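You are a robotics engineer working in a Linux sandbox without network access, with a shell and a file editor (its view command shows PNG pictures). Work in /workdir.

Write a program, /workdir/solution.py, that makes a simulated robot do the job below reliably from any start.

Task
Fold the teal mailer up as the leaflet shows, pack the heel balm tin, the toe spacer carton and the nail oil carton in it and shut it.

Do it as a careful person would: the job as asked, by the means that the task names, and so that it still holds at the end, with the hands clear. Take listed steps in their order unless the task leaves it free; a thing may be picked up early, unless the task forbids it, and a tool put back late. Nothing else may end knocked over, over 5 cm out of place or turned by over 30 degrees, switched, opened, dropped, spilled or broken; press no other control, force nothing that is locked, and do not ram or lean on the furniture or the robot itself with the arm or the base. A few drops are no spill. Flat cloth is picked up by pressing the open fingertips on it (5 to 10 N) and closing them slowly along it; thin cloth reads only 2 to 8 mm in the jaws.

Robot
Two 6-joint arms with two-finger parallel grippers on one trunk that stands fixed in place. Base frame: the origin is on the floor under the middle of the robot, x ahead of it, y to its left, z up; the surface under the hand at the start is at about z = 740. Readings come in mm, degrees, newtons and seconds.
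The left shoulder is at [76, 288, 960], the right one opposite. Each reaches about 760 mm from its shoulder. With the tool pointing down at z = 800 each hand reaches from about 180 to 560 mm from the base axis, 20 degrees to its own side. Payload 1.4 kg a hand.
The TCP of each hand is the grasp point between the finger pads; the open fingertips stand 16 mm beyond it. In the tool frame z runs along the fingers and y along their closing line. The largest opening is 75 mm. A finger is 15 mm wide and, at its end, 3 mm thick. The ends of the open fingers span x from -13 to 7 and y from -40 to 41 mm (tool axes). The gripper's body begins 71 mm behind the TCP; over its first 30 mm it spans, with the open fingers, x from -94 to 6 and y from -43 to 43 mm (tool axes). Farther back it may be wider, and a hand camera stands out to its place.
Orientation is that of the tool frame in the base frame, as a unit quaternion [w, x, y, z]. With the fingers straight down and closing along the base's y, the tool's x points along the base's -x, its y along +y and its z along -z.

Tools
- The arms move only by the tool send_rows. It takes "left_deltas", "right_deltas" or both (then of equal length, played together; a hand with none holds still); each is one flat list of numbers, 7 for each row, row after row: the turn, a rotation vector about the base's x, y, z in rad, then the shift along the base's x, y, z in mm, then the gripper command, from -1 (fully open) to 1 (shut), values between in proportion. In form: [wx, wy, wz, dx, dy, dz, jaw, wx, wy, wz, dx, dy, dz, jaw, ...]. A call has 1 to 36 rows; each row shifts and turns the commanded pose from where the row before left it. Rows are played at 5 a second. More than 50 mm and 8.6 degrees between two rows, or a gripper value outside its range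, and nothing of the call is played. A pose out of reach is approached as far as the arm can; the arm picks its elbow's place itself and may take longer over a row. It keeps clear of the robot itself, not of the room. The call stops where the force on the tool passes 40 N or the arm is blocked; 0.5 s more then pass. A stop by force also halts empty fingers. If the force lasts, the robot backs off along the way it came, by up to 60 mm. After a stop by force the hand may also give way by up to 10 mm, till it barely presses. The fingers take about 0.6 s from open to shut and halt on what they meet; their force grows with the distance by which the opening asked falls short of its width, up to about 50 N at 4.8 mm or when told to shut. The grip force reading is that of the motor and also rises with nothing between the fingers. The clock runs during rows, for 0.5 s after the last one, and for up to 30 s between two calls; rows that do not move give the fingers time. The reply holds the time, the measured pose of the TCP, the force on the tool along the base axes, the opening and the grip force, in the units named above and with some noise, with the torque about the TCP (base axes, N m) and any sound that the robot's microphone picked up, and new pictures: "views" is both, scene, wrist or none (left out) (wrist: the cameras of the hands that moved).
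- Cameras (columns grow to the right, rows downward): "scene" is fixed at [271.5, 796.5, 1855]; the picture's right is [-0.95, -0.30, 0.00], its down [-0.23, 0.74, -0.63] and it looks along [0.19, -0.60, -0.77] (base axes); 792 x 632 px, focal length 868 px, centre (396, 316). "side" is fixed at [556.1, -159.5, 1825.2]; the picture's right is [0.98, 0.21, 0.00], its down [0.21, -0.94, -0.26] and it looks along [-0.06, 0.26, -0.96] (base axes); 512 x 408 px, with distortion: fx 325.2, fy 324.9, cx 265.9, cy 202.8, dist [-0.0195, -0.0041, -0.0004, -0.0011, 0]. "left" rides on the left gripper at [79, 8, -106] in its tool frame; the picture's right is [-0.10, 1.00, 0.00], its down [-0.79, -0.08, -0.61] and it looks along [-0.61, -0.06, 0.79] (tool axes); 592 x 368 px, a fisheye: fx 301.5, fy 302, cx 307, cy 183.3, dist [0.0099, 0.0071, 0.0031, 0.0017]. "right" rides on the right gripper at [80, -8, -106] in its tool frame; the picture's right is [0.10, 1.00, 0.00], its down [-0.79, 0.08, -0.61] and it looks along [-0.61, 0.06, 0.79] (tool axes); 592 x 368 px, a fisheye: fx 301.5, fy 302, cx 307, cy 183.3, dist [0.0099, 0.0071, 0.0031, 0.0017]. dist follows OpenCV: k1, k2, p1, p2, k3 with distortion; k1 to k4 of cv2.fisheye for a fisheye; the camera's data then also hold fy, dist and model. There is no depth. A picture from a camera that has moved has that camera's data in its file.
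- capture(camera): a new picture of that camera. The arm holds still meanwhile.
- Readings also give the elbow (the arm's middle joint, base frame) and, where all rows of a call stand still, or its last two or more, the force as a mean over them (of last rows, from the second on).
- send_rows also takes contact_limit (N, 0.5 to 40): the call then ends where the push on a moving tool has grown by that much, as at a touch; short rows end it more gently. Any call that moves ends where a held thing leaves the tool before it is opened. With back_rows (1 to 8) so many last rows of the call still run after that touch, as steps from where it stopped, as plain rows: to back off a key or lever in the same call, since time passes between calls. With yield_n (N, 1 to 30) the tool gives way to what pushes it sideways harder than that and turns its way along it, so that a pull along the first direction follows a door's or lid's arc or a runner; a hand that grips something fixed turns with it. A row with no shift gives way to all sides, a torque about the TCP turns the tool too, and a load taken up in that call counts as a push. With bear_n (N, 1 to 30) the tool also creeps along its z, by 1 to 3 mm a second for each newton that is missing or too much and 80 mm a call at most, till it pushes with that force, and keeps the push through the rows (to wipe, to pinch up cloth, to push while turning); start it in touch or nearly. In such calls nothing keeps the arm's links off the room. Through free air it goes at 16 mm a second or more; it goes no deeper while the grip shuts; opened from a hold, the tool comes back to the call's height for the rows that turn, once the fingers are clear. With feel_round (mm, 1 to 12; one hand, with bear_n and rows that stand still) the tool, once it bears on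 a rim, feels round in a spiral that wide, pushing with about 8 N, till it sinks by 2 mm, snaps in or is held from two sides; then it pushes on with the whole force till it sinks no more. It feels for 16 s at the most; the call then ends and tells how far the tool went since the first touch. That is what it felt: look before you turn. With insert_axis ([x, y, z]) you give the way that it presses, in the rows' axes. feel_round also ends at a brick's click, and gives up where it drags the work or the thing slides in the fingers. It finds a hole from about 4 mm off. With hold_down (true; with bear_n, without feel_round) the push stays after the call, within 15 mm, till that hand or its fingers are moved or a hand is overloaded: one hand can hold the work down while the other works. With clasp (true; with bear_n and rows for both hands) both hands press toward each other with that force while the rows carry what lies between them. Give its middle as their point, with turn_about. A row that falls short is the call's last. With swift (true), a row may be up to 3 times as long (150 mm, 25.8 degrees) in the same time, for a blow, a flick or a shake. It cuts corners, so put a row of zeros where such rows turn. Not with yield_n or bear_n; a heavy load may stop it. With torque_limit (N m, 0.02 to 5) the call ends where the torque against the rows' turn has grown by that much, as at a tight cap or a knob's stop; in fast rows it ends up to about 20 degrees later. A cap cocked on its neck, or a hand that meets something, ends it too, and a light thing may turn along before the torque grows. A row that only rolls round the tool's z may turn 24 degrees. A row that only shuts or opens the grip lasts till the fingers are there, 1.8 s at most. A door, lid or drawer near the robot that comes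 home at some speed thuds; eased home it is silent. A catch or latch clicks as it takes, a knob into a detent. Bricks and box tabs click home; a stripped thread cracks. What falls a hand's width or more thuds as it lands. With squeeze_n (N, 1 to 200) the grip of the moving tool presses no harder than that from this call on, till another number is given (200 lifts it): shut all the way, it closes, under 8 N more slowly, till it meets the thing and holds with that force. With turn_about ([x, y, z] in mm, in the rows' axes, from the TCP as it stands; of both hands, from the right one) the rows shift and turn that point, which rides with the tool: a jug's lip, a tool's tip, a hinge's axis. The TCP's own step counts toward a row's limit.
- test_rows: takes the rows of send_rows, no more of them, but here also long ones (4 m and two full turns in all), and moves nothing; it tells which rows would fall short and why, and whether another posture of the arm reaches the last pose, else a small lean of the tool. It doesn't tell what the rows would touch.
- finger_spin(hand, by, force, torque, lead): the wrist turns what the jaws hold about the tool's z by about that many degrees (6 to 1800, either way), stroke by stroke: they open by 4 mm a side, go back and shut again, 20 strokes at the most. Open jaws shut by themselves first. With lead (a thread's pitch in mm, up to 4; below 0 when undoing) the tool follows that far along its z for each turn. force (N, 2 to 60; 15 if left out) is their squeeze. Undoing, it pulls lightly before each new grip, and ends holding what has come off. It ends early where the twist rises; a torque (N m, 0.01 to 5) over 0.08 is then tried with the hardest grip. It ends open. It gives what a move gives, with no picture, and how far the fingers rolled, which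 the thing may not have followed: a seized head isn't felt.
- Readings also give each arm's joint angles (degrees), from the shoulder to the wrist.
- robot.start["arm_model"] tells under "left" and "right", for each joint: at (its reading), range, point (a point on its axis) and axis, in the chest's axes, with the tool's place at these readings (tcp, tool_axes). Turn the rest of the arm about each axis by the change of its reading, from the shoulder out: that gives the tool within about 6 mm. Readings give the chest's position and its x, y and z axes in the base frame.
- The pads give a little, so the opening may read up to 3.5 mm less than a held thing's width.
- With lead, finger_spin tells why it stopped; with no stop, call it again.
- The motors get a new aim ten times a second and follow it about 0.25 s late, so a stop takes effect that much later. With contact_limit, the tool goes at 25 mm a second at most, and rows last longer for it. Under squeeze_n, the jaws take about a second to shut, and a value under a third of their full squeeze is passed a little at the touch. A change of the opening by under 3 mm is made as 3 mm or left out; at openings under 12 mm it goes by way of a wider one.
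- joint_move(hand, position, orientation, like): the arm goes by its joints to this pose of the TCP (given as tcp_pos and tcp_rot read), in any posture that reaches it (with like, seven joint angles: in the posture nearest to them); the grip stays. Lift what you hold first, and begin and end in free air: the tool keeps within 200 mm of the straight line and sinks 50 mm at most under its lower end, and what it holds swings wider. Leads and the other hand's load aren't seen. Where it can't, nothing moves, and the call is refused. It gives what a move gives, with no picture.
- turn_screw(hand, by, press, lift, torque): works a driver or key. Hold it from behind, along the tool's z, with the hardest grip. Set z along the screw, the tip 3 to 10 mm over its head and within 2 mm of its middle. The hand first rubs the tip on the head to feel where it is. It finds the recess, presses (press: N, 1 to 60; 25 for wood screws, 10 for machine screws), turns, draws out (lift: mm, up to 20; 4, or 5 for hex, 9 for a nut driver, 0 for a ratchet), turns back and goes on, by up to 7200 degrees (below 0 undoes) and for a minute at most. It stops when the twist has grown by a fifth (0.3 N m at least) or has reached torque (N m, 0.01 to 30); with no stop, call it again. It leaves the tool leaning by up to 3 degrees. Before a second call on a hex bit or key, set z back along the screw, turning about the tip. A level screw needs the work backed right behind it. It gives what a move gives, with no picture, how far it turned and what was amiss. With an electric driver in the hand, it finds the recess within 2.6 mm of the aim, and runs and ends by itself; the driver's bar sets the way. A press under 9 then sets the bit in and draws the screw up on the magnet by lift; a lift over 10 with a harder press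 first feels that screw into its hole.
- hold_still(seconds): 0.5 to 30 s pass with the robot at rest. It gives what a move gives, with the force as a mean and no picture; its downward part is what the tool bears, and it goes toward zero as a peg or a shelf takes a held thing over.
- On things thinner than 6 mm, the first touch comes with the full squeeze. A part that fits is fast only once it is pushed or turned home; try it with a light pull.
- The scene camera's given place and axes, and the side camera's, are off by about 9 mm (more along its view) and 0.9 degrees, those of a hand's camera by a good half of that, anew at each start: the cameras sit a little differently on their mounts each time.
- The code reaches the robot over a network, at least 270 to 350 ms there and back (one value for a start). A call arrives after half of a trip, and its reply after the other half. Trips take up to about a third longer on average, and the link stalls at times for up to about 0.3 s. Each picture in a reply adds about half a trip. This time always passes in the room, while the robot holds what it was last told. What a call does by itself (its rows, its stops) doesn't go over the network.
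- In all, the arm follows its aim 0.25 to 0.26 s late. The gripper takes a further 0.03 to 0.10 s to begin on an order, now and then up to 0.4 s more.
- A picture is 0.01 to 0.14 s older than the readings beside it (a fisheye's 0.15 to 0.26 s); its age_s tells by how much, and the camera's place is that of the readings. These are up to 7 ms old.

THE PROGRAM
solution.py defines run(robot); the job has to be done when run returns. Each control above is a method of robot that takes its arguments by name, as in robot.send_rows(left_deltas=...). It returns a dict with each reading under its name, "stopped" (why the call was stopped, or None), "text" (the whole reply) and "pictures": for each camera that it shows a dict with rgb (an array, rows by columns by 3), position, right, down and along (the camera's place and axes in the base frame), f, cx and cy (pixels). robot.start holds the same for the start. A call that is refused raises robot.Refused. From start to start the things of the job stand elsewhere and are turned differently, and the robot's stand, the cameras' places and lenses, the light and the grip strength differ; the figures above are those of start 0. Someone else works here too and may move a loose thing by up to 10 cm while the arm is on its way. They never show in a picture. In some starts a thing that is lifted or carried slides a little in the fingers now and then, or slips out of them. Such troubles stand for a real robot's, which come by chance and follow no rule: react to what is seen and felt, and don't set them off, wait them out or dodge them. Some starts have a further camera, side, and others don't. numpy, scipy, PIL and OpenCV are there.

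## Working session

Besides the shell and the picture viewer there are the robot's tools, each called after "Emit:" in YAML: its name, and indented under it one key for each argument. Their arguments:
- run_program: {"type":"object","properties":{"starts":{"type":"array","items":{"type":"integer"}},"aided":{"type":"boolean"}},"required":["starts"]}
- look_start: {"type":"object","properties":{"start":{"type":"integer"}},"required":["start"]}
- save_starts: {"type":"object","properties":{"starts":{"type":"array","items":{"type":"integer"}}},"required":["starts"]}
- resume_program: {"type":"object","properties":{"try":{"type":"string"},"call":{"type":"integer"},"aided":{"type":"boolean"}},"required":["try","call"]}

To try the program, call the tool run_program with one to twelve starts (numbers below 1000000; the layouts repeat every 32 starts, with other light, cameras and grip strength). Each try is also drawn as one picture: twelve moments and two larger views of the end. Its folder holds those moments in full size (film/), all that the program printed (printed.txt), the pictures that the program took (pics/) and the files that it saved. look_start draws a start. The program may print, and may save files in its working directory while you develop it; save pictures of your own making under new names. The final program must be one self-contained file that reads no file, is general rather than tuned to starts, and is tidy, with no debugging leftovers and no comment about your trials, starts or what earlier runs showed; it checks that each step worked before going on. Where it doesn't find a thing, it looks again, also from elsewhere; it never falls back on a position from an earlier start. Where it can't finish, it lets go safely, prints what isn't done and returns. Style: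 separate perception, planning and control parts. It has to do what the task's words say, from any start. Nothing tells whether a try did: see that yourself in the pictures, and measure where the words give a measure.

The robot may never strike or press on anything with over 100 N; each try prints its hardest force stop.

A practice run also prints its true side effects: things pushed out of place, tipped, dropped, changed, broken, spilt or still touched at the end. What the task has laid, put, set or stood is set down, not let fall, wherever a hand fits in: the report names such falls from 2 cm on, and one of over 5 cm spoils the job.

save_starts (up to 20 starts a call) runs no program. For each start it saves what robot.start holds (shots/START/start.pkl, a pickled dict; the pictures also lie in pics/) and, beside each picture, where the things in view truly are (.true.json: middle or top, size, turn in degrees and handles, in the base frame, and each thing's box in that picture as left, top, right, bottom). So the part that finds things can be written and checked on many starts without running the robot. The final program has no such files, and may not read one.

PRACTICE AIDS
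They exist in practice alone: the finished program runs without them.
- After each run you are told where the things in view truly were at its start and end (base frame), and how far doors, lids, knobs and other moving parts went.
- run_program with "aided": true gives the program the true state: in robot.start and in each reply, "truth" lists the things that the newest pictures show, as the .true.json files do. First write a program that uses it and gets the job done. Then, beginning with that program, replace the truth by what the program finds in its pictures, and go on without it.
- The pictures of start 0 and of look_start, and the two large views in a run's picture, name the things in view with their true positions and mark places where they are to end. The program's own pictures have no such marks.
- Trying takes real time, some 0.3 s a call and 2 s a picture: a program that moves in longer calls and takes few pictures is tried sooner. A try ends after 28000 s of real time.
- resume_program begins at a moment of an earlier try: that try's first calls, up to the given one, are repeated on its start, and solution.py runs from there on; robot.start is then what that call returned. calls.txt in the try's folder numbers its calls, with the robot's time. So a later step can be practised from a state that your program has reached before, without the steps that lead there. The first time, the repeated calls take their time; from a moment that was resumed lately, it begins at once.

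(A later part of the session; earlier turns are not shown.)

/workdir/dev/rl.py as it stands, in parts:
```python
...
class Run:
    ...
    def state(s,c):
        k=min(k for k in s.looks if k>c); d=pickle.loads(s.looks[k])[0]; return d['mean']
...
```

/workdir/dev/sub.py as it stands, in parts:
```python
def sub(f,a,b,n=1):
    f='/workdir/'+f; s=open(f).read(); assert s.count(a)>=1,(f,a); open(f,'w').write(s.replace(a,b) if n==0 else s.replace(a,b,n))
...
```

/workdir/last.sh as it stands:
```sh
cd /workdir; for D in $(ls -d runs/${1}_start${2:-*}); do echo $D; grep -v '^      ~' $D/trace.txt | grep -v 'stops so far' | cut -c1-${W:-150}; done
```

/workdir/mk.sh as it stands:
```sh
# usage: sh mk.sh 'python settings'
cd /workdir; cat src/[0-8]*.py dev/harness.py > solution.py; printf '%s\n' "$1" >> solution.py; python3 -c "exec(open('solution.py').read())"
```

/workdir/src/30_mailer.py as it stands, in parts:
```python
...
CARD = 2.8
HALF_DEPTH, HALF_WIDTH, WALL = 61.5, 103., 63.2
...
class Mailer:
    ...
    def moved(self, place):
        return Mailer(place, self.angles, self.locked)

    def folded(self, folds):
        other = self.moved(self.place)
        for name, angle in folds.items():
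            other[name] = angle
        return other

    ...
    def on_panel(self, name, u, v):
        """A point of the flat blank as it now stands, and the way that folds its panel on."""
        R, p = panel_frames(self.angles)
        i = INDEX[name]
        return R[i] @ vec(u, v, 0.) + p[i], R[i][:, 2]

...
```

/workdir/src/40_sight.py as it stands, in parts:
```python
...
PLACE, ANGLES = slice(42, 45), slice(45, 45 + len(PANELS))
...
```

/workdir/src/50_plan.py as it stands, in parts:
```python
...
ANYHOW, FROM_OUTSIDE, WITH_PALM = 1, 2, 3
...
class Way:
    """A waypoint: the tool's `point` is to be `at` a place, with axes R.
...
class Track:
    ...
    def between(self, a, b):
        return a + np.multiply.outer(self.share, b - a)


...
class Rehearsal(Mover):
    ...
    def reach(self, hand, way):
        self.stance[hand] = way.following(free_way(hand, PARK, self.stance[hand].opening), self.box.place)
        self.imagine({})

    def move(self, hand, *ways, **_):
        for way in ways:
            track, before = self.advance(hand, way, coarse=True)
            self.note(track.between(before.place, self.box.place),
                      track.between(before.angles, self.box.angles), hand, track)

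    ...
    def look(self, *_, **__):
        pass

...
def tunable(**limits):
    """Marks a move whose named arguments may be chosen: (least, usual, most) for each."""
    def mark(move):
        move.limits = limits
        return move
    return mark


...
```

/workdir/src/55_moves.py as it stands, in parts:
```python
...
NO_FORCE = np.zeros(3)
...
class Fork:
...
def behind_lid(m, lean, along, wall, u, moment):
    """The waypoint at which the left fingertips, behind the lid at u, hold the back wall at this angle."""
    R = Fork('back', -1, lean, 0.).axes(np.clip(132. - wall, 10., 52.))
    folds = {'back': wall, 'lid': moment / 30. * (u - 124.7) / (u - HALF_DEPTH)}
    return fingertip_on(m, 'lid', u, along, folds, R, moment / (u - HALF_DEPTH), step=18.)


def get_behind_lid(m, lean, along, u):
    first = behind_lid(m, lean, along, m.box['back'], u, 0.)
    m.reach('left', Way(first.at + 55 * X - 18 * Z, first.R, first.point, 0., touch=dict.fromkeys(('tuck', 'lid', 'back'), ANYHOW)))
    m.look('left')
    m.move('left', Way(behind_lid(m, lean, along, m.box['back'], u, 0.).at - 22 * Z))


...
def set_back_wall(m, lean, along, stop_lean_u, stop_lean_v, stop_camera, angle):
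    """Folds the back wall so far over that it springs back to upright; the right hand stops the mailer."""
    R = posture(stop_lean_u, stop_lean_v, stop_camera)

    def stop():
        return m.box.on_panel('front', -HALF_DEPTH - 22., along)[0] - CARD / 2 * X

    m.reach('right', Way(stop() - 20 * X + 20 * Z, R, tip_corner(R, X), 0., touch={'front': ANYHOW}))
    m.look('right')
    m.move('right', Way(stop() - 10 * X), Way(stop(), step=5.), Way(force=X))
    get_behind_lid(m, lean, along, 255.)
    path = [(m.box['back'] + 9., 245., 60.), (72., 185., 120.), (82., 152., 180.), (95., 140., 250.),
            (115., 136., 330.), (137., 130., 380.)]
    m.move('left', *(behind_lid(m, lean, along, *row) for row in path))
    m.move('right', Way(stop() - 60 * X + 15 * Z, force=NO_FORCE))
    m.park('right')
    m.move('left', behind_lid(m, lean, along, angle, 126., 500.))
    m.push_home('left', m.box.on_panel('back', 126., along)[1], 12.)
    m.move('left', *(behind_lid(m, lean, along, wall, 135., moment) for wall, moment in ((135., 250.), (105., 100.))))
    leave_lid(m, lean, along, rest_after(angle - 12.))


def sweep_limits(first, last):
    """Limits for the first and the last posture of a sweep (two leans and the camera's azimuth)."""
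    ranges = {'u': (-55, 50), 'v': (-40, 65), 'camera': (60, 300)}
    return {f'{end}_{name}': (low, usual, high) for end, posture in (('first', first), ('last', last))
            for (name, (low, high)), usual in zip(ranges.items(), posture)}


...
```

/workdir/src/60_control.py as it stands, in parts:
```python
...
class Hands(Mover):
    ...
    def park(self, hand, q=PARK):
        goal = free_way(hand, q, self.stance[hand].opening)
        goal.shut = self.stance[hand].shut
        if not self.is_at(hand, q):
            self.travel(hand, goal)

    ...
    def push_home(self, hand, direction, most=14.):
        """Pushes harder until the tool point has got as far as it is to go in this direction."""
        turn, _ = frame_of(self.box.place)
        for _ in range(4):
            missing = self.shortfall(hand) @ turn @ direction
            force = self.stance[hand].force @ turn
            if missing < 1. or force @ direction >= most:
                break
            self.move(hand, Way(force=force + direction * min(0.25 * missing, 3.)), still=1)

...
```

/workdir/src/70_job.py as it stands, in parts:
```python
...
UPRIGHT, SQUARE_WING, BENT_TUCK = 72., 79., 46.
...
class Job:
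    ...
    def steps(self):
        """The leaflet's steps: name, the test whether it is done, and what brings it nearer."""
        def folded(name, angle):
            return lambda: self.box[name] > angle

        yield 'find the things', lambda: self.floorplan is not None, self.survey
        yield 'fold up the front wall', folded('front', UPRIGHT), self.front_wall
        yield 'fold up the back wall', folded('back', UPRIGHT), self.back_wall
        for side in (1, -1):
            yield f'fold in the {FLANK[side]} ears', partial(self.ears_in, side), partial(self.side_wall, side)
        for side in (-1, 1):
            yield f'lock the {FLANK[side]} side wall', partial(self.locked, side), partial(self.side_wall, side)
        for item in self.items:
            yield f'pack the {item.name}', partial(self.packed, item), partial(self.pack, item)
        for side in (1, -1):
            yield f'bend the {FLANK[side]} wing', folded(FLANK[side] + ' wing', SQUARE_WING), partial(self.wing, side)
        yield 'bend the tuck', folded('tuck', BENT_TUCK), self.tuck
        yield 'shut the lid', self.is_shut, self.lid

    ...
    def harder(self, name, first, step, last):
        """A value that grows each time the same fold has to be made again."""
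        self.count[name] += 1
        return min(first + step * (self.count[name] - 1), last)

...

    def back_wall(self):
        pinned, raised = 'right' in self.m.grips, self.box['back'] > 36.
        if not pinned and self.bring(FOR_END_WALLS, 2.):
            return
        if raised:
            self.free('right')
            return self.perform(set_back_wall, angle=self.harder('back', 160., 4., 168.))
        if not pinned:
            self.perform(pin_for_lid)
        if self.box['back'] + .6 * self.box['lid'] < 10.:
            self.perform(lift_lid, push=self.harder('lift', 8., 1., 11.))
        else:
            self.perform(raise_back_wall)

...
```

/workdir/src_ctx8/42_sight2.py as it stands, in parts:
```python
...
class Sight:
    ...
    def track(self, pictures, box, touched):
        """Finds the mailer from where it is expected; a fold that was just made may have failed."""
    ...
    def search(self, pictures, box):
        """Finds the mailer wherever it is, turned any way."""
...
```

```bash
cd /workdir && cat src/42_sight2.py && sh last.sh 042 0 | sed -n '/set_back_wall/,$p' | head -20
```

```text
def fingertips_in(picture, predicted):
    """Column and row of the two dark fingertips near where they are predicted, or None."""
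    light, found = picture.rgb.max(2), []
    for column, row in np.round(predicted).astype(int):
        window = light[row - 32:row + 48, column - 40:column + 41]
        dark = window < 1.35 * np.percentile(window[-8:], 12) + 22.
        _, labels = cv2.connectedComponents(dark.astype(np.uint8))
        finger = labels == np.argmax(np.bincount(labels[-1], dark[-1]))
        widths = finger.sum(1)
        top = int(np.argmax(widths >= 2))
        if not (0 < top < 60 and 7 <= widths[top + 8] <= 15 and 14 <= widths[top + 19] <= 27):
            return None
        found.append((column - 40 + np.nonzero(finger[top:top + 3])[1].mean(), row - 32 + top))
    return np.array(found)


class Sight:
    """Keeps an estimate of the cameras, the arms' offsets and the mailer up to date (a Kalman filter)."""

    def __init__(self):
        self.doubt = np.zeros(ANGLES.stop)
        self.doubt[MOUNT['scene']] = 5., 5., 9., .7, .7, .7
        for hand in SIDE:
            self.doubt[MOUNT[hand]] = 3., 3., 5.5, .4, .4, .4
            self.doubt[OFFSET[hand]] = 1., 1.3, 1.7, 2.5, 2.5, 3.
            self.doubt[PLAY[hand]] = .25, .35, .35, .45, .45, .45
        self.mean, self.covariance = np.zeros(ANGLES.stop), np.diag(self.doubt ** 2)
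        self.joints = None

    @property
    def offsets(self):
        return {hand: joint_offsets(self.mean, hand) for hand in SIDE}

    def calibrate_mount(self, picture):
        """Takes the place of the open fingertips in a hand's picture into account."""
        hand = picture.camera
        states = self.mean + np.vstack([np.zeros(len(self.mean)), .01 * np.eye(len(self.mean))])
        *_, p, R = forward(hand, picture.joints[hand] + joint_offsets(states, hand))
        tips = p[:, None] + np.array([(6.5, 39.2, 13.7), (6.5, -39.2, 13.7)]) @ transposed(R)
        pixels = picture.project(states, tips).reshape(len(states), 4)
        found = fingertips_in(picture, pixels[0].reshape(2, 2))
        if found is None:
            return False
        H = 100. * (pixels[1:] - pixels[0]).T
        gain = self.covariance @ H.T @ np.linalg.inv(H @ self.covariance @ H.T + .8 * np.eye(4))
        self.mean += gain @ (found.ravel() - pixels[0])
        self.covariance -= gain @ H @ self.covariance
        return True

    def prepare(self, pictures):
        """Moves on to the time of new pictures; the passing offsets of an arm change with its posture."""
        kept, joints = np.where(self.doubt > 0., .999, 1.), pictures[0].joints
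        for hand in self.joints or ():
            kept[PLAY[hand]] = np.exp(-np.abs(joints[hand] - self.joints[hand]).max() / 15.)
        self.mean, self.joints = self.mean * kept, joints
        self.covariance = self.covariance * np.outer(kept, kept) + np.diag((1. - kept ** 2) * self.doubt ** 2)
        for picture in pictures:
            picture.mask_robot(self.mean)

    def fit_from(self, pictures, box, place_doubt, angle_doubts, handicap=0.):
        mean, covariance = self.mean.copy(), self.covariance.copy()
        mean[PLACE], mean[ANGLES] = box.place, box.angles
        covariance[PLACE, PLACE] += np.diag(vec(1., 1., .3) ** 2) * place_doubt ** 2
        covariance[ANGLES, ANGLES] += np.diag(np.r_[0., angle_doubts[1:]] ** 2)
        for name, angle in box.locked.items():
            i = ANGLES.start + INDEX[name]
            mean[i], covariance[i], covariance[:, i] = angle, 0., 0.
        fit = Fit(pictures, mean, root_of(covariance))
        fit.score -= handicap
        return fit

    def track(self, pictures, box, touched):
        """Finds the mailer from where it is expected; a fold that was just made may have failed."""
        before = self.mean[ANGLES]
        changed = np.abs(box.angles - before) > 4.
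        doubts = np.where(changed, 9., np.where(before > 5., 3., 1.) * (1. if touched else .3))
        near = 7. if touched else 1.
        fits = [self.fit_from(pictures, box, near, doubts), self.fit_from(pictures, box, 25., doubts, 4.)]
        for i in np.nonzero(changed)[0]:
            best = max(fits, key=lambda fit: fit.score)
            for angle in {before[i], (before[i] + box.angles[i]) / 2, box.angles[i] - 18., box.angles[i] + 18.}:
                guess = Mailer(best.state[PLACE], np.where(changed, best.state[ANGLES], box.angles), box.locked)
                guess.angles[i] = angle
                fits.append(self.fit_from(pictures, guess, near, doubts, 4.))
        return max(fits, key=lambda fit: fit.score)

    def search(self, pictures, box):
        """Finds the mailer wherever it is, turned any way."""
        R, p = panel_frames(box.angles)
        middle = (apply(R[EDGE_PANEL], EDGE_POINT) + p[EDGE_PANEL]).mean(0)
        doubts, fits = np.where(box.angles > 5., 6., .3), []
        for x, y in strongest_spots(pictures, self.mean, 'teal', middle[2], 200, 2):
            guesses = [box.moved(vec(x, y, yaw) - rz(yaw) @ (middle * (X + Y))) for yaw in range(-180, 180, 20)]
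            rough = sorted((self.fit_from(pictures[:1], guess, 35., doubts) for guess in guesses), key=lambda fit: -fit.score)
            fits += [self.fit_from(pictures, box.moved(fit.state[PLACE]), 20., doubts) for fit in rough[:3]]
        return max(fits, key=lambda fit: fit.score)

    def update(self, pictures, box, touched):
        """Brings the mailer's place and angles in line with new pictures; tells whether they show it."""
        first = self.joints is None
        self.prepare(pictures)
        fit = self.search(pictures, box) if first else self.track(pictures, box, touched)
        if fit.agreement < .65:
            fit = max(fit, self.search(pictures, box), key=lambda f: f.score + 8. * (f is fit))
        self.fit = fit
        if fit.agreement < .45:
            return False
        self.mean, self.covariance = fit.state, fit.covariance()
        box.place, box.angles = self.mean[PLACE].copy(), self.mean[ANGLES].copy()
        return True


 = set_back_wall Lbox=10@9/30 lean=10 along=51 stop_lean_u=-48 stop_lean_v=12 stop_camera=76 angle=160 
   [74] look r 0.96 [412 147 104] err [3 -6 -1]  
   [78] look l 0.90 [412 148 104] err [3 -6 -1]  
   [89] look lr 0.57 moved[30 -203 -10] [446 -55 94] err [-1 -6 -1]  
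# fold in the left ears @89 t=211 real=404
 = carry Rik=-36@29/30 REFUSED lean=-8 along=-70 tilt=5 right camera=1 [380 70 0]
 = carry Rik=10@26/27 lean=10 along=-55 tilt=13 right camera=1 [396 75 23]
   [92] look r 0.63 [446 -55 94] err [-1 -7 -1] ba=45(+29) 
   [102] look lr 0.94 moved[7 -11 0] [401 71 24] err [2 -8 -1]  
# fold in the left ears @102 t=263 real=500
 = carry Rik=11@0/25 lean=10 along=0 tilt=13 left camera=1 [380 70 0]
   [105] look l 0.94 [402 71 24] err [1 -7 -1] ba=39(-0) 
   [115] look lr 0.94 [382 77 1] err [2 -7 -1]  
# fold in the left ears @115 t=299 real=565
 = hold Lik=12@0/13 lean=30 along=-63 tilt=11 right camera=-1 
   [118] look r 0.94 [382 77 1] err [1 -7 -1]  
 = fold_front_ear Lbox=15@11/18 first_u=-9 first_v=50 first_camera=95 last_u=-1 last_v=44 last_camera=128 side=1 angle=159 
   [125] look l 0.94 [385 78 1] err [1 -7 -1] fr=85(+1) 
 = fold_back_ear Lbox=6@3/21 first_u=6 first_v=47 first_camera=172 last_u=-18 last_v=22 last_camera=275 side=1 angle=159 
   [130] look l 0.92 [386 77 1] err [1 -6 -1]  
```

```bash
cd /workdir && cat dev/sub.py && python3 - <<'E'
exec(open('dev/sub.py').read())
f='src/55_moves.py'
between(f,"def get_behind_lid(","@tunable(lean=(-25, 16, 25), along=(10, 50, 60))",'''def get_behind_lid(m, lean, along, u):
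    first = behind_lid(m, lean, along, m.box['back'], u, 0.)
    m.reach('left', Way(first.at + 55 * X - 18 * Z, first.R, first.point, 0.,
                        touch=dict.fromkeys(('tuck', 'lid', 'back'), ANYHOW)))
    m.look('left')
    wall = m.box['back']
    m.move('left', Way(behind_lid(m, lean, along, wall, u, 0.).at + (20 * X if wall > 60. else -22 * Z)))


def leave_lid(m, lean, along, rest):
    last = behind_lid(m, lean, along, rest, 255. if rest < 65. else 170., 0.)
    m.move('left', last, Way(last.at + 45 * X - 5 * Z))


''')
E
grep -n -B2 -A3 'def get_behind_lid\|lean=(-25, 16, 25)' src/55_moves.py | head -30; sed -n '/^class Way/,/^class Rehearsal/p' src/50_plan.py
```

```text
def sub(f,a,b,n=1):
    f='/workdir/'+f; s=open(f).read(); assert s.count(a)>=1,(f,a); open(f,'w').write(s.replace(a,b) if n==0 else s.replace(a,b,n))
def between(f,a,b,new):
    f='/workdir/'+f; s=open(f).read(); i=s.index(a); j=s.index(b,i) if b else len(s); open(f,'w').write(s[:i]+new+s[j:])
247-
248-
249:def get_behind_lid(m, lean, along, u):
250-    first = behind_lid(m, lean, along, m.box['back'], u, 0.)
251-    m.reach('left', Way(first.at + 55 * X - 18 * Z, first.R, first.point, 0.,
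252-                        touch=dict.fromkeys(('tuck', 'lid', 'back'), ANYHOW)))
--
261-
262-
263:@tunable(lean=(-25, 16, 25), along=(10, 50, 60))
264-def raise_back_wall(m, lean, along):
265-    """With the base pinned, sweeps the lid over as far as the pinning hand allows."""
266-    get_behind_lid(m, lean, along, 280.)
class Way:
    """A waypoint: the tool's `point` is to be `at` a place, with axes R.

    What is left out stays as it was.  `force` is the push that the hand is to
    exert, `shut` tells the fingers to squeeze (`opening` is then what they are
    expected to reach), `touch` tells which panels the fingers may lie
    against, and how, and `folds` the crease angles that are expected there.
    """

    KEPT = ('at', 'R', 'point', 'opening', 'shut', 'force', 'touch')

    def __init__(self, at=None, R=None, point=None, opening=None, shut=None, force=None,
                 touch=None, folds=None, place=None, frame=None, step=25., turn=6., rows=1):
        self.at, self.R, self.point, self.opening = at, R, point, opening
        self.shut, self.force, self.touch = shut, force, touch
        self.folds, self.place, self.frame = folds or {}, place, frame
        self.step, self.turn, self.rows = step, turn, rows

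    def following(self, last, place):
        """This waypoint in the robot's frame, filled in from the one before."""
        turn, origin = frame_of(place if self.frame is None else self.frame)
        full = Way(step=self.step, turn=self.turn, rows=self.rows)
        for key in self.KEPT:
            value = getattr(self, key)
            if value is None:
                value = getattr(last, key)
            elif key in ('at', 'R', 'force'):
                value = turn @ value + (origin if key == 'at' else 0.)
            setattr(full, key, value)
        return full

    def tcp(self):
        return self.at - self.R @ self.point


def free_way(hand, q, opening):
    *_, p, R = forward(hand, q)
    return Way(p + R @ TIP, R, TIP, opening, False, np.zeros(3), {})


class Track:
    """The poses on the way from one full waypoint to the next."""

    def __init__(self, a, b, coarse=False):
        swing = turn_of(b.R @ a.R.T)
        length, angle = np.linalg.norm(b.at - a.at), np.linalg.norm(swing)
        if coarse:
            count = max(length / 30., angle / 15., 1.)
        else:
            count = max(length / b.step, angle / b.turn, np.linalg.norm(b.force - a.force) / 3.,
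                        b.rows)
        self.share = share = np.arange(1., np.ceil(count) + 1.) / np.ceil(count)
        self.R = np.array([rotation(swing * t) @ a.R for t in share])
        self.point, self.force = self.between(a.point, b.point), self.between(a.force, b.force)
        self.p = self.between(a.at, b.at) - apply(self.R, self.point)
        self.opening = self.between(a.opening, b.opening)

    def between(self, a, b):
        return a + np.multiply.outer(self.share, b - a)


class Block:
    """Something on the table that the hands and the mailer have to keep clear of."""

    def __init__(self, place, half, top):
        self.place, self.half, self.top = np.array(place, float), np.array(half, float), top

    def gap(self, points):
        turn, origin = frame_of(self.place)
        local = (points - origin) @ turn
        beside = np.maximum(np.abs(local[..., :2]) - self.half, 0.)
        return np.sqrt((beside ** 2).sum(-1) + np.maximum(local[..., 2] - self.top, 0.) ** 2)


class Item(Block):
    """One of the things to be packed; its long side lies along its yaw."""

    def __init__(self, name, colour, half, height, squeeze=None):
        super().__init__((0., 0., 0.), half, height)
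        self.name, self.colour, self.height, self.squeeze = name, colour, height, squeeze
        self.round = half[0] == half[1]

    @property
    def bottom(self):
        return self.top - self.height


def room_around(balls, places, frames, blocks, touch=None):
    """Room between an arm and each of: mailer, table, other things, trunk; per posture.

    Toward the fingertips less room is asked for, and none at the tips themselves.
    """
    turn = rz(places[:, 2])
    local = (balls[:, :-5] - np.c_[places[:, :2], np.full(len(places), TABLE_Z)][:, None]) @ turn
    beside, before = offsets_from_panels(local, frames)
    gaps = np.hypot(beside, before) - CARD / 2 - RADII[:-5]
    if touch is not None:
        pose, panel = np.nonzero(touch)
        behind = np.where((beside[pose, panel] < 1.) & (touch[pose, panel] == FROM_OUTSIDE)[:, None],
                          7. - before[pose, panel] - RADII[:-5], 99.)
        may_touch = np.where((touch[pose, panel] == WITH_PALM)[:, None], IS_HAND[:-5], IS_FINGER[:-5])
        gaps[pose, panel] = np.where(may_touch, behind, gaps[pose, panel])
    counted = FROM_TIP[:-5] > 10.
    scale = np.clip(FROM_TIP[:-5] / 50., 0.25, 1.)
    near = [gaps.min(1), local[..., 2] - RADII[:-5], np.full(local.shape[:2], 99.)]
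    for block in blocks:
        near[2] = np.minimum(near[2], block.gap(balls[:, :-5]) - RADII[:-5])
    return np.c_[np.stack([(g / scale)[:, counted].min(1) for g in near], 1),
                 gap_to_trunk(balls).min(1)]


class Mover:
    """What rehearsing a move and making it have in common."""

    def __init__(self, box, stance, blocks):
        self.box, self.stance, self.blocks = box, stance, blocks
        self.grips, self.load = {}, None

    def advance(self, hand, way, coarse=False):
        """Takes over a waypoint; gives the track to it and the mailer as it was before."""
        before = self.box.folded({})
        if way.place is not None:
            self.box.place = np.array(way.place, float)
        for name, angle in way.folds.items():
            self.box[name] = angle
        last, self.stance[hand] = self.stance[hand], way.following(self.stance[hand], self.box.place)
        return Track(last, self.stance[hand], coarse), before

    def here(self, hand):
        """Place of the hand's tool point and its axes, in the mailer's frame."""
        turn, origin = frame_of(self.box.place)
        return (self.stance[hand].at - origin) @ turn, turn.T @ self.stance[hand].R


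class Rehearsal(Mover):
```

```bash
cd /workdir && python3 - <<'E'
exec(open('dev/sub.py').read())
f='src/55_moves.py'
between(f,"    get_behind_lid(m, lean, along, 255.)","def sweep_limits(",'''    def pushing(wall, moment):
        u = np.interp(wall, (45., 72., 82., 95., 115., 137.), (255., 190., 165., 152., 146., 138.))
        return behind_lid(m, lean, along, wall, u, moment)

    get_behind_lid(m, lean, along, np.interp(m.box['back'], (45., 80.), (255., 175.)))
    start = m.box['back']
    walls = [start + 9.] + [wall for wall in (72., 82., 95., 115., 137.) if wall > start + 14.]
    m.move('left', *(pushing(wall, min(7. * (wall - start), 440.)) for wall in walls), still=1, brace=.8)
    m.move('right', Way(stop() - 60 * X + 15 * Z, force=NO_FORCE))
    m.park('right')
    m.move('left', behind_lid(m, lean, along, angle, 128., 700.), still=1)
    m.push_home('left', m.box.on_panel('back', 128., along)[1], 22.)
    m.move('left', *(behind_lid(m, lean, along, wall, 135., moment) for wall, moment in ((135., 250.), (105., 100.))))
    m.box['left back ear'] = m.box['right back ear'] = -22.
    leave_lid(m, lean, along, 88.)


''')
sub(f,"""Way(stop(), step=5.), Way(force=X))
    def pushing(wall, moment):
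        u = np.interp(wall, (45., 72., 82., 95., 115., 137.), (255., 190., 165., 152., 146., 138.))
        return behind_lid(m, lean, along, wall, u, moment)

""","""Way(stop(), step=5.), Way(force=X))
""")
sub(f,"""        return m.box.on_panel('front', -HALF_DEPTH - 22., along)[0] - CARD / 2 * X

""","""        return m.box.on_panel('front', -HALF_DEPTH - 22., along)[0] - CARD / 2 * X

    def pushing(wall, moment):
        u = np.interp(wall, (45., 72., 82., 95., 115., 137.), (255., 190., 165., 152., 146., 138.))
        return behind_lid(m, lean, along, wall, u, moment)

""")
f='src/60_control.py'
sub(f,"for _ in range(4):\n            missing","for _ in range(7):\n            missing")
sub(f,"min(0.25 * missing, 3.)","min(0.4 * missing + .3, 3.)")
f='src/42_sight2.py'
sub(f,"""            fit = max(fit, self.search(pictures, box), key=lambda f: f.score + 8. * (f is fit))
""","""            found = self.search(pictures, box)
            again = self.track(pictures, box.moved(found.state[PLACE]), True)
            fit = max(fit, found, again, key=lambda f: f.score + 8. * (f is fit))
""")
f='src/70_job.py'
sub(f,"yield 'fold up the back wall', folded('back', UPRIGHT), self.back_wall","yield 'fold up the back wall', self.back_stands, self.back_wall")
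sub(f,"""    def back_wall(self):
""","""    def back_stands(self):
        return self.box['back'] > max(90. - 3. * self.count['back'], UPRIGHT)

    def back_wall(self):
""")
sub(f,"angle=self.harder('back', 160., 4., 168.)","angle=self.harder('back', 158., 3., 164.)")
E
grep -n -A3 'def moved\|def __setitem__' src/30_mailer.py; cat dev/dry.py | head -60; time python3 dev/dry.py 3
```

```text
104:    def __setitem__(self, name, angle):
105-        self.angles[INDEX[name]] = angle
106-
107:    def moved(self, place):
108-        return Mailer(place, self.angles, self.locked)
109-
110-    def folded(self, folds):
"""dry run with perfect sight: python3 dev/dry.py starts..."""
import os; os.environ['OPENBLAS_NUM_THREADS']='1'; os.environ['OMP_NUM_THREADS']='1'
exec(open('/workdir/dev/top.py').read().split("if __name__")[0])
from scipy.spatial.transform import Rotation as Ro
cv2.setNumThreads(1)
class Fake:
    class Refused(Exception): pass
    def __init__(s,start): s.pose={}; s.start=start; s.t=0; s.n=0; s.pics=0; s.m=None
    def rep(s):
        r=dict(time_s=s.t,stopped=None,text='',pictures={})
        for h in SIDE:
            p,R=s.pose.get(h,s.m.commanded[h]); q=Ro.from_matrix(R).as_quat()
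            r.update({h+'_tcp_pos':list(p),h+'_tcp_rot':[q[3],*q[:3]],h+'_force':[0,0,0],h+'_width':s.m.stance[h].opening})
        return r
    def send_rows(s,left_deltas=None,right_deltas=None,**k):
        for h,d in (('left',left_deltas),('right',right_deltas)):
            if d is not None:
                d=np.reshape(d,(-1,7)); assert 1<=len(d)<=36 and np.linalg.norm(d[:,:3],axis=1).max()<np.radians(8.6) and np.linalg.norm(d[:,3:6],axis=1).max()<50 and np.abs(d[:,6]).max()<=1; n=len(d)
                p,R=s.pose.get(h,s.m.commanded[h])
                for r in d: p=p+r[3:6]; R=Ro.from_rotvec(r[:3]).as_matrix()@R
                s.pose[h]=p,R
        s.t+=.2*n+.85; s.n+=1; return s.rep()
class DryHands(Hands):
    def check_grip(s,*a): pass
    def until_clicks(s,c,a): return a[:1]
    def observe(s,*h): s.robot.pics+=1+len(h); return True
    def look_at(s,i): s.robot.pics+=1
    def move(s,hand,*w,**k):
        super().move(hand,*w,**k)
        if s.load: st=s.stance['right']; s.true[s.load.item.name]=vec(*st.at[:2],np.degrees(np.arctan2(st.R[0,1],-st.R[1,1]))-s.load.flip)
class DryJob(Job):
    def survey(s):
        n=s.n; s.stand_back(); s.board.place=board(n).place; s.m.true={i.name:vec(*layout(n)[i.name]['centre'][:2],layout(n)[i.name]['yaw']) for i in s.items}
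        for i in s.items: s.spot(i)
        s.m.blocks=[s.board,*s.items]; s.floorplan=Floorplan(EDGE[n],max(np.vstack(s.box.outlines())[:,0].max()+25.,700.))
    def spot(s,i): s.note(i,s.m.true[i.name]); return True
    def attempt(s,move,options,least):
        t=time.time(); c,room=tune(s.m,move,options); y=why(s.m,move,c,1)
        if V or room<(LIM if room>=least else 99): print(f'  {s.n} {move.__name__} {y}{"" if room>=least else " REFUSED"} at',np.round(s.box.place).astype(int),*([show({k:v for k,v in c.items() if k!='item'}),f'{time.time()-t:.1f}s'] if V else []))
        if room>=least:
            move(s.m,**c); s.log.append(move.__name__)
            if 'route' in c: s.boxes.append(s.box.folded({}))
        return room>=least
V=os.environ.get('V'); LIM=float(os.environ.get('LIM',-6))
def dry(n,setup=None):
    f=Fake(pickle.load(open(f'/workdir/shots/{n}/start.pkl','rb'))); m=f.m=DryHands(f,Sight()); m.box.place=vec(*start_place(n)); j=DryJob(m); j.n=n; j.log=[]; j.boxes=[]
    if setup: setup(j)
    t=time.time(); left=j.work(); print(n,'LEFT' if left else 'ok',left[:1],f'{time.time()-t:.0f}s robot {f.t:.0f}s calls {f.n} pics {f.pics}',*(np.round(b.place).astype(int) for b in j.boxes),flush=True); return j
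if sys.argv[0].endswith('dry.py'):
    for n in sys.argv[1:]: dry(int(n))
  3 carry Ltrunk=0@0/30 REFUSED at [405 256 -37]
3 ok [] 35s robot 604s calls 200 pics 144 [398 188  55] [420 140 100] [390 250   0] [380 110   0]
real	0m35.418s
user	0m34.523s
sys	0m0.816s
```

```bash
cd /workdir && sh mk.sh "MAXTRY=9"
```

```text
(no output)
```

Emit:
run_program:
  starts: [0,1,2,3,7]
  aided: true

```text
start 0: the program ran to its end; ended at 854 s after 359 calls; force stops 0; side effects: none; picture: runs/043_start0/film.png
truly, at the start (base frame, mm): teal mailer middle [357.0, 34.0, 741.0], turned -76.0 degrees; heel balm tin middle [579.0, -226.0, 756.0], turned 132.0 degrees; teal mailer inside top [360.0, 35.0, 743.0], turned -76.0 degrees; toe spacer carton middle [524.0, -285.0, 756.0], turned 137.0 degrees; nail oil carton middle [473.0, -340.0, 757.0], turned 142.0 degrees; teal mailer front wall middle [266.0, 12.0, 741.0], turned to 0.0 degrees (shut 90.0, open 0.0); teal mailer left outer wall middle [325.0, 165.0, 741.0], turned to 0.0 degrees (shut 90.0, open 0.0); teal mailer left front ear middle [237.0, 136.0, 741.0], turned to -0.0 degrees (shut 90.0, open 0.0); teal mailer back wall middle [447.0, 56.0, 741.0], turned to -0.0 degrees (shut 90.0, open 0.0); teal mailer left wall top middle [316.0, 199.0, 741.0], turned to 0.0 degrees (shut 90.0, open 0.0); teal mailer left back ear middle [415.0, 180.0, 741.0], turned to 0.0 degrees (shut 90.0, open 0.0); teal mailer left inner wall middle [308.0, 232.0, 741.0], turned to 0.0 degrees (shut 90.0, open 0.0); teal mailer right outer wall middle [389.0, -97.0, 741.0], turned to 0.0 degrees (shut 90.0, open 0.0); teal mailer right front ear middle [298.0, -111.0, 741.0], turned to -0.0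 degrees (shut 90.0, open 0.0); teal mailer right inner wall middle [405.0, -164.0, 741.0], turned to 0.0 degrees (shut 90.0, open 0.0); teal mailer right back ear middle [476.0, -68.0, 741.0], turned to 0.0 degrees (shut 90.0, open 0.0)
truly, at the end (base frame, mm): teal mailer middle [380.0, 79.0, 742.0], turned -89.0 degrees; heel balm tin middle [579.0, -226.0, 756.0], turned 132.0 degrees; teal mailer inside top [384.0, 79.0, 743.0], turned -89.0 degrees; toe spacer carton middle [524.0, -285.0, 756.0], turned 137.0 degrees; nail oil carton middle [473.0, -340.0, 757.0], turned 142.0 degrees; teal mailer left lid wing middle [450.0, 196.0, 865.0], turned to 1.0 degrees (shut 90.0, open 0.0); teal mailer left inner wall middle [375.0, 283.0, 742.0], turned to 0.0 degrees (shut 90.0, open 0.0); teal mailer left front ear middle [335.0, 179.0, 778.0], turned to 86.7 degrees (shut 90.0, open 0.0); teal mailer left wall top middle [375.0, 249.0, 742.0], turned to 0.1 degrees (shut 90.0, open 0.0); teal mailer left back ear middle [414.0, 184.0, 774.0], turned to 80.6 degrees (shut 90.0, open 0.0); teal mailer left outer wall middle [376.0, 214.0, 742.0], turned to -0.0 degrees (shut 90.0, open 0.0); teal mailer tuck flap middle [462.0, 81.0, 951.0], turned to 0.2 degrees (shut 90.0, open 0.0); order board middle [526.0, -283.0, 744.0], turned 137.0 degrees; teal mailer lid middle [454.0, 81.0, 864.0], turned to -0.4 degrees (shut 90.0, open 0.0); teal mailer right inner wall middle [384.0, -80.0, 784.0], turned to 64.2 degrees (shut 90.0, open 0.0); teal mailer right lid wing middle [456.0, -34.0, 865.0], turned to 1.0 degrees (shut 90.0, open 0.0)
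truly, parts that move: teal mailer front wall turns from 90 (shut) to 0 (open) degrees: 0 at the start, 0 to 144 on the way, 75.9 at the end; teal mailer left outer wall turns from 90 (shut) to 0 (open) degrees: 0 at the start, 0 to 10.5 on the way, -0 at the end; teal mailer left front ear turns from 90 (shut) to 0 (open) degrees: -0 at the start, -13 to 166.3 on the way, 86.7 at the end; teal mailer back wall turns from 90 (shut) to 0 (open) degrees: -0 at the start, -0 to 156.5 on the way, 84.5 at the end; teal mailer left wall top turns from 90 (shut) to 0 (open) degrees: 0 at the start, 0 to 0.1 on the way, 0.1 at the end; teal mailer left back ear turns from 90 (shut) to 0 (open) degrees: 0 at the start, -55.8 to 155.5 on the way, 80.6 at the end; teal mailer left inner wall turns from 90 (shut) to 0 (open) degrees: 0 at the start, 0 to 0 on the way, 0 at the end; teal mailer right outer wall turns from 90 (shut) to 0 (open) degrees: 0 at the start, -6 to 90.3 on the way, 7.7 at the end
lock the right side wall: the tabs do not click home
lock the right side wall: the tabs do not click home
lock the right side wall: the tabs do not click home
lock the right side wall: the tabs do not click home
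lock the right side wall: the tabs do not click home
stopped
wall 08:09:52 08:45:46 calls 359 time 852.5 real 2154

start 1: the program ran to its end; ended at 298 s after 107 calls; force stops 0; side effects: none; picture: runs/043_start1/film.png
truly, at the start (base frame, mm): teal mailer middle [471.0, 233.0, 741.0], turned -78.0 degrees; heel balm tin middle [454.0, -249.0, 756.0], turned 8.0 degrees; teal mailer inside top [475.0, 234.0, 743.0], turned -78.0 degrees; toe spacer carton middle [435.0, -170.0, 756.0], turned 14.0 degrees; nail oil carton middle [418.0, -97.0, 757.0], turned 19.0 degrees; teal mailer front wall middle [381.0, 213.0, 741.0], turned to 0.0 degrees (shut 90.0, open 0.0); teal mailer right front ear middle [409.0, 89.0, 741.0], turned to -0.0 degrees (shut 90.0, open 0.0); order board middle [436.0, -173.0, 744.0], turned 14.0 degrees; teal mailer left front ear middle [355.0, 338.0, 741.0], turned to -0.0 degrees (shut 90.0, open 0.0); teal mailer right outer wall middle [500.0, 101.0, 741.0], turned to 0.0 degrees (shut 90.0, open 0.0); teal mailer right wall top middle [507.0, 67.0, 741.0], turned to 0.0 degrees (shut 90.0, open 0.0); teal mailer left outer wall middle [443.0, 365.0, 741.0], turned to 0.0 degrees (shut 90.0, open 0.0); teal mailer right inner wall middle [515.0, 34.0, 741.0], turned to 0.0 degrees (shut 90.0, open 0.0); teal mailer back wall middle [562.0, 253.0, 741.0], turned to -0.0 degrees (shut 90.0, open 0.0); teal mailer left wall top middle [435.0, 399.0, 741.0], turned to 0.0 degrees (shut 90.0, open 0.0); teal mailer right back ear middle [588.0, 128.0, 741.0], turned to 0.0 degrees (shut 90.0, open 0.0)
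truly, at the end (base frame, mm): teal mailer middle [425.0, 219.0, 742.0], turned -77.0 degrees; heel balm tin middle [454.0, -249.0, 756.0], turned 8.0 degrees; teal mailer inside top [429.0, 219.0, 743.0], turned -77.0 degrees; toe spacer carton middle [435.0, -170.0, 756.0], turned 14.0 degrees; nail oil carton middle [418.0, -97.0, 757.0], turned 19.0 degrees; teal mailer left front ear middle [310.0, 323.0, 752.0], turned to 0.4 degrees (shut 90.0, open 0.0); teal mailer left wall top middle [388.0, 384.0, 742.0], turned to 0.0 degrees (shut 90.0, open 0.0); teal mailer left outer wall middle [396.0, 350.0, 742.0], turned to 0.0 degrees (shut 90.0, open 0.0); teal mailer left inner wall middle [381.0, 418.0, 742.0], turned to 0.0 degrees (shut 90.0, open 0.0); teal mailer front wall middle [336.0, 199.0, 752.0], turned to 19.5 degrees (shut 90.0, open 0.0); teal mailer left back ear middle [487.0, 363.0, 742.0], turned to 0.0 degrees (shut 90.0, open 0.0); order board middle [436.0, -173.0, 744.0], turned 14.0 degrees; teal mailer back wall middle [516.0, 239.0, 742.0], turned to -0.0 degrees (shut 90.0, open 0.0); teal mailer left lid wing middle [581.0, 372.0, 742.0], turned to 0.0 degrees (shut 90.0, open 0.0); teal mailer right front ear middle [365.0, 75.0, 752.0], turned to 0.2 degrees (shut 90.0, open 0.0); teal mailer lid middle [605.0, 259.0, 742.0], turned to -0.0 degrees (shut 90.0, open 0.0)
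truly, parts that move: teal mailer front wall turns from 90 (shut) to 0 (open) degrees: 0 at the start, 0 to 48.3 on the way, 19.5 at the end; teal mailer right front ear turns from 90 (shut) to 0 (open) degrees: -0 at the start, -0 to 0.2 on the way, 0.2 at the end; teal mailer left front ear turns from 90 (shut) to 0 (open) degrees: -0 at the start, -0 to 0.4 on the way, 0.4 at the end; teal mailer right outer wall turns from 90 (shut) to 0 (open) degrees: 0 at the start, 0 to 0 on the way, 0 at the end; teal mailer right wall top turns from 90 (shut) to 0 (open) degrees: 0 at the start, 0 to 0 on the way, -0 at the end; teal mailer left outer wall turns from 90 (shut) to 0 (open) degrees: 0 at the start, 0 to 0.1 on the way, 0 at the end; teal mailer right inner wall turns from 90 (shut) to 0 (open) degrees: 0 at the start, 0 to 0 on the way, 0 at the end; teal mailer back wall turns from 90 (shut) to 0 (open) degrees: -0 at the start, -0 to -0 on the way, -0 at the end
stopped
wall 08:09:53 08:19:05 calls 107 time 295.6 real 552

start 2: the program ran to its end; ended at 961 s after 408 calls; force stops 0; side effects: none; picture: runs/043_start2/film.png
truly, at the start (base frame, mm): teal mailer middle [306.0, 136.0, 741.0], turned -75.0 degrees; heel balm tin middle [518.0, -147.0, 756.0], turned 95.0 degrees; teal mailer inside top [310.0, 137.0, 743.0], turned -75.0 degrees; toe spacer carton middle [438.0, -162.0, 756.0], turned 101.0 degrees; nail oil carton middle [364.0, -176.0, 757.0], turned 106.0 degrees; teal mailer right inner wall middle [361.0, -61.0, 741.0], turned to 0.0 degrees (shut 90.0, open 0.0); teal mailer front wall middle [217.0, 111.0, 741.0], turned to 0.0 degrees (shut 90.0, open 0.0); order board middle [441.0, -161.0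, 744.0], turned 100.0 degrees; teal mailer right wall top middle [352.0, -28.0, 741.0], turned to 0.0 degrees (shut 90.0, open 0.0); teal mailer right front ear middle [252.0, -12.0, 741.0], turned to -0.0 degrees (shut 90.0, open 0.0); teal mailer right outer wall middle [342.0, 5.0, 741.0], turned to 0.0 degrees (shut 90.0, open 0.0); teal mailer left front ear middle [184.0, 234.0, 741.0], turned to -0.0 degrees (shut 90.0, open 0.0); teal mailer back wall middle [396.0, 160.0, 741.0], turned to -0.0 degrees (shut 90.0, open 0.0); teal mailer left outer wall middle [271.0, 266.0, 741.0], turned to 0.0 degrees (shut 90.0, open 0.0); teal mailer right back ear middle [429.0, 37.0, 741.0], turned to 0.0 degrees (shut 90.0, open 0.0); teal mailer left wall top middle [261.0, 299.0, 741.0], turned to 0.0 degrees (shut 90.0, open 0.0)
truly, at the end (base frame, mm): teal mailer middle [417.0, 75.0, 741.0], turned -94.0 degrees; heel balm tin middle [519.0, -161.0, 756.0], turned 93.0 degrees; teal mailer inside top [421.0, 75.0, 743.0], turned -94.0 degrees; toe spacer carton middle [439.0, -172.0, 756.0], turned 98.0 degrees; nail oil carton middle [365.0, -182.0, 757.0], turned 103.0 degrees; teal mailer left lid wing middle [492.0, 186.0, 865.0], turned to 0.5 degrees (shut 90.0, open 0.0); teal mailer left inner wall middle [431.0, 279.0, 743.0], turned to -0.0 degrees (shut 90.0, open 0.0); teal mailer left front ear middle [382.0, 180.0, 777.0], turned to 86.7 degrees (shut 90.0, open 0.0); teal mailer left wall top middle [429.0, 245.0, 742.0], turned to 0.0 degrees (shut 90.0, open 0.0); teal mailer left outer wall middle [426.0, 210.0, 742.0], turned to 0.6 degrees (shut 90.0, open 0.0); teal mailer left back ear middle [460.0, 178.0, 773.0], turned to 79.5 degrees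 (shut 90.0, open 0.0); teal mailer tuck flap middle [488.0, 70.0, 952.0], turned to -0.0 degrees (shut 90.0, open 0.0); order board middle [442.0, -172.0, 744.0], turned 98.0 degrees; teal mailer right inner wall middle [406.0, -83.0, 783.0], turned to 64.7 degrees (shut 90.0, open 0.0); teal mailer lid middle [484.0, 71.0, 864.0], turned to -0.4 degrees (shut 90.0, open 0.0); teal mailer right lid wing middle [476.0, -44.0, 865.0], turned to 0.3 degrees (shut 90.0, open 0.0)
truly, parts that move: teal mailer right inner wall turns from 90 (shut) to 0 (open) degrees: 0 at the start, 0 to 111.1 on the way, 64.7 at the end; teal mailer front wall turns from 90 (shut) to 0 (open) degrees: 0 at the start, 0 to 144.9 on the way, 77.1 at the end; teal mailer right wall top turns from 90 (shut) to 0 (open) degrees: 0 at the start, -0.3 to 71.8 on the way, 40.4 at the end; teal mailer right front ear turns from 90 (shut) to 0 (open) degrees: -0 at the start, -14.4 to 171.2 on the way, 82.4 at the end; teal mailer right outer wall turns from 90 (shut) to 0 (open) degrees: 0 at the start, -6 to 90.3 on the way, 7.4 at the end; teal mailer left front ear turns from 90 (shut) to 0 (open) degrees: -0 at the start, -14.4 to 168.1 on the way, 86.7 at the end; teal mailer back wall turns from 90 (shut) to 0 (open) degrees: -0 at the start, -0 to 156.1 on the way, 87.5 at the end; teal mailer left outer wall turns from 90 (shut) to 0 (open) degrees: 0 at the start, -0.1 to 10.6 on the way, 0.6 at the end
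lock the right side wall: the tabs do not click home
lock the right side wall: the tabs do not click home
lock the right side wall: the tabs do not click home
lock the right side wall: the tabs do not click home
lock the right side wall: the tabs do not click home
stopped
wall 08:09:52 08:47:58 calls 408 time 959.9 real 2286

start 3: the program ran to its end; ended at 473 s after 200 calls; force stops 0; side effects: none; picture: runs/043_start3/film.png
truly, at the start (base frame, mm): teal mailer middle [405.0, 256.0, 741.0], turned -127.0 degrees; heel balm tin middle [262.0, -85.0, 756.0], turned -100.0 degrees; teal mailer inside top [408.0, 254.0, 743.0], turned -127.0 degrees; toe spacer carton middle [342.0, -93.0, 756.0], turned -95.0 degrees; nail oil carton middle [417.0, -100.0, 757.0], turned -90.0 degrees; order board middle [339.0, -92.0, 744.0], turned -95.0 degrees; teal mailer front wall middle [331.0, 311.0, 741.0], turned to 0.0 degrees (shut 90.0, open 0.0); teal mailer right front ear middle [256.0, 208.0, 741.0], turned to -0.0 degrees (shut 90.0, open 0.0); teal mailer right outer wall middle [325.0, 148.0, 741.0], turned to 0.0 degrees (shut 90.0, open 0.0); teal mailer right inner wall middle [284.0, 92.0, 741.0], turned to 0.0 degrees (shut 90.0, open 0.0); teal mailer right wall top middle [304.0, 120.0, 741.0], turned to 0.0 degrees (shut 90.0, open 0.0); teal mailer right back ear middle [403.0, 99.0, 741.0], turned to 0.0 degrees (shut 90.0, open 0.0); teal mailer right lid wing middle [485.0, 53.0, 741.0], turned to 0.0 degrees (shut 90.0, open 0.0); teal mailer left front ear middle [407.0, 413.0, 741.0], turned to -0.0 degrees (shut 90.0, open 0.0); teal mailer back wall middle [480.0, 201.0, 741.0], turned to -0.0 degrees (shut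 90.0, open 0.0); teal mailer left outer wall middle [486.0, 364.0, 741.0], turned to 0.0 degrees (shut 90.0, open 0.0)
truly, at the end (base frame, mm): teal mailer middle [476.0, 27.0, 746.0], turned 3.0 degrees; heel balm tin middle [262.0, -85.0, 756.0], turned -100.0 degrees; teal mailer inside top [476.0, 31.0, 747.0], turned 3.0 degrees; toe spacer carton middle [342.0, -98.0, 756.0], turned -92.0 degrees; nail oil carton middle [417.0, -100.0, 757.0], turned -90.0 degrees; teal mailer tuck flap middle [464.0, 251.0, 875.0], turned to -0.4 degrees (shut 90.0, open 0.0); teal mailer left lid wing middle [353.0, 178.0, 820.0], turned to 1.1 degrees (shut 90.0, open 0.0); teal mailer lid middle [468.0, 184.0, 819.0], turned to 0.7 degrees (shut 90.0, open 0.0); teal mailer left back ear middle [344.0, 105.0, 761.0], turned to 0.9 degrees (shut 90.0, open 0.0); teal mailer left front ear middle [352.0, -47.0, 780.0], turned to -2.8 degrees (shut 90.0, open 0.0); order board middle [339.0, -92.0, 744.0], turned -95.0 degrees; teal mailer back wall middle [471.0, 113.0, 761.0], turned to 43.1 degrees (shut 90.0, open 0.0); teal mailer right lid wing middle [583.0, 190.0, 820.0], turned to 0.3 degrees (shut 90.0, open 0.0); teal mailer left outer wall middle [341.0, 20.0, 746.0], turned to 0.1 degrees (shut 90.0, open 0.0); teal mailer left wall top middle [306.0, 18.0, 746.0], turned to 0.5 degrees (shut 90.0, open 0.0); teal mailer front wall middle [479.0, -39.0, 781.0], turned to 75.8 degrees (shut 90.0, open 0.0)
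truly, parts that move: teal mailer front wall turns from 90 (shut) to 0 (open) degrees: 0 at the start, 0 to 144.6 on the way, 75.8 at the end; teal mailer right front ear turns from 90 (shut) to 0 (open) degrees: -0 at the start, -14 to -0 on the way, -3.8 at the end; teal mailer right outer wall turns from 90 (shut) to 0 (open) degrees: 0 at the start, 0 to 0.9 on the way, 0 at the end; teal mailer right inner wall turns from 90 (shut) to 0 (open) degrees: 0 at the start, 0 to 0 on the way, 0 at the end; teal mailer right wall top turns from 90 (shut) to 0 (open) degrees: 0 at the start, 0 to 0.6 on the way, 0.6 at the end; teal mailer right back ear turns from 90 (shut) to 0 (open) degrees: 0 at the start, 0 to 0.2 on the way, 0.2 at the end; teal mailer right lid wing turns from 90 (shut) to 0 (open) degrees: 0 at the start, 0 to 0.3 on the way, 0.3 at the end; teal mailer left front ear turns from 90 (shut) to 0 (open) degrees: -0 at the start, -14 to -0 on the way, -2.8 at the end
stopped
wall 08:09:53 08:25:22 calls 200 time 471.4 real 929

start 7: the program ran to its end; ended at 273 s after 105 calls; force stops 0; side effects: none; picture: runs/043_start7/film.png
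truly, at the start (base frame, mm): teal mailer middle [374.0, 121.0, 741.0], turned -104.0 degrees; heel balm tin middle [421.0, -224.0, 756.0], turned -153.0 degrees; teal mailer inside top [378.0, 120.0, 743.0], turned -104.0 degrees; toe spacer carton middle [464.0, -293.0, 756.0], turned -148.0 degrees; nail oil carton middle [504.0, -356.0, 757.0], turned -143.0 degrees; teal mailer right front ear middle [255.0, 19.0, 741.0], turned to -0.0 degrees (shut 90.0, open 0.0); teal mailer front wall middle [284.0, 143.0, 741.0], turned to 0.0 degrees (shut 90.0, open 0.0); teal mailer right outer wall middle [342.0, -10.0, 741.0], turned to 0.0 degrees (shut 90.0, open 0.0); teal mailer right wall top middle [334.0, -44.0, 741.0], turned to 0.0 degrees (shut 90.0, open 0.0); teal mailer right inner wall middle [326.0, -77.0, 741.0], turned to 0.0 degrees (shut 90.0, open 0.0); teal mailer right back ear middle [433.0, -24.0, 741.0], turned to 0.0 degrees (shut 90.0, open 0.0); teal mailer back wall middle [465.0, 99.0, 741.0], turned to -0.0 degrees (shut 90.0, open 0.0); teal mailer left front ear middle [315.0, 267.0, 741.0], turned to -0.0 degrees (shut 90.0, open 0.0); teal mailer left outer wall middle [406.0, 252.0, 741.0], turned to 0.0 degrees (shut 90.0, open 0.0); teal mailer left wall top middle [414.0, 286.0, 741.0], turned to 0.0 degrees (shut 90.0, open 0.0); teal mailer right lid wing middle [527.0, -35.0, 741.0], turned to 0.0 degrees (shut 90.0, open 0.0)
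truly, at the end (base frame, mm): teal mailer middle [361.0, 138.0, 742.0], turned -100.0 degrees; heel balm tin middle [421.0, -224.0, 756.0], turned -153.0 degrees; teal mailer inside top [365.0, 137.0, 743.0], turned -100.0 degrees; toe spacer carton middle [464.0, -293.0, 756.0], turned -148.0 degrees; nail oil carton middle [504.0, -356.0, 757.0], turned -143.0 degrees; teal mailer left inner wall middle [396.0, 339.0, 742.0], turned to -0.0 degrees (shut 90.0, open 0.0); teal mailer left wall top middle [390.0, 305.0, 742.0], turned to -0.0 degrees (shut 90.0, open 0.0); teal mailer left front ear middle [292.0, 279.0, 742.0], turned to 0.1 degrees (shut 90.0, open 0.0); teal mailer left outer wall middle [384.0, 271.0, 742.0], turned to 0.0 degrees (shut 90.0, open 0.0); order board middle [463.0, -290.0, 744.0], turned -148.0 degrees; teal mailer left back ear middle [473.0, 248.0, 742.0], turned to 0.0 degrees (shut 90.0, open 0.0); teal mailer front wall middle [270.0, 153.0, 742.0], turned to 0.0 degrees (shut 90.0, open 0.0); teal mailer back wall middle [453.0, 122.0, 741.0], turned to -0.0 degrees (shut 90.0, open 0.0); teal mailer left lid wing middle [563.0, 220.0, 742.0], turned to 0.0 degrees (shut 90.0, open 0.0); teal mailer right inner wall middle [326.0, -63.0, 742.0], turned to -0.0 degrees (shut 90.0, open 0.0); teal mailer right wall top middle [332.0, -30.0, 742.0], turned to 0.0 degrees (shut 90.0, open 0.0)
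truly, parts that move: teal mailer right front ear turns from 90 (shut) to 0 (open) degrees: -0 at the start, -0 to -0 on the way, 0 at the end; teal mailer front wall turns from 90 (shut) to 0 (open) degrees: 0 at the start, 0 to 0.1 on the way, 0 at the end; teal mailer right outer wall turns from 90 (shut) to 0 (open) degrees: 0 at the start, 0 to 0 on the way, 0 at the end; teal mailer right wall top turns from 90 (shut) to 0 (open) degrees: 0 at the start, 0 to 0 on the way, 0 at the end; teal mailer right inner wall turns from 90 (shut) to 0 (open) degrees: 0 at the start, 0 to 0 on the way, -0 at the end; teal mailer right back ear turns from 90 (shut) to 0 (open) degrees: 0 at the start, 0 to 0 on the way, 0 at the end; teal mailer back wall turns from 90 (shut) to 0 (open) degrees: -0 at the start, -0 to -0 on the way, -0 at the end; teal mailer left front ear turns from 90 (shut) to 0 (open) degrees: -0 at the start, -0 to 0.1 on the way, 0.1 at the end
stopped
wall 08:10:15 08:17:56 calls 105 time 271.6 real 461
```

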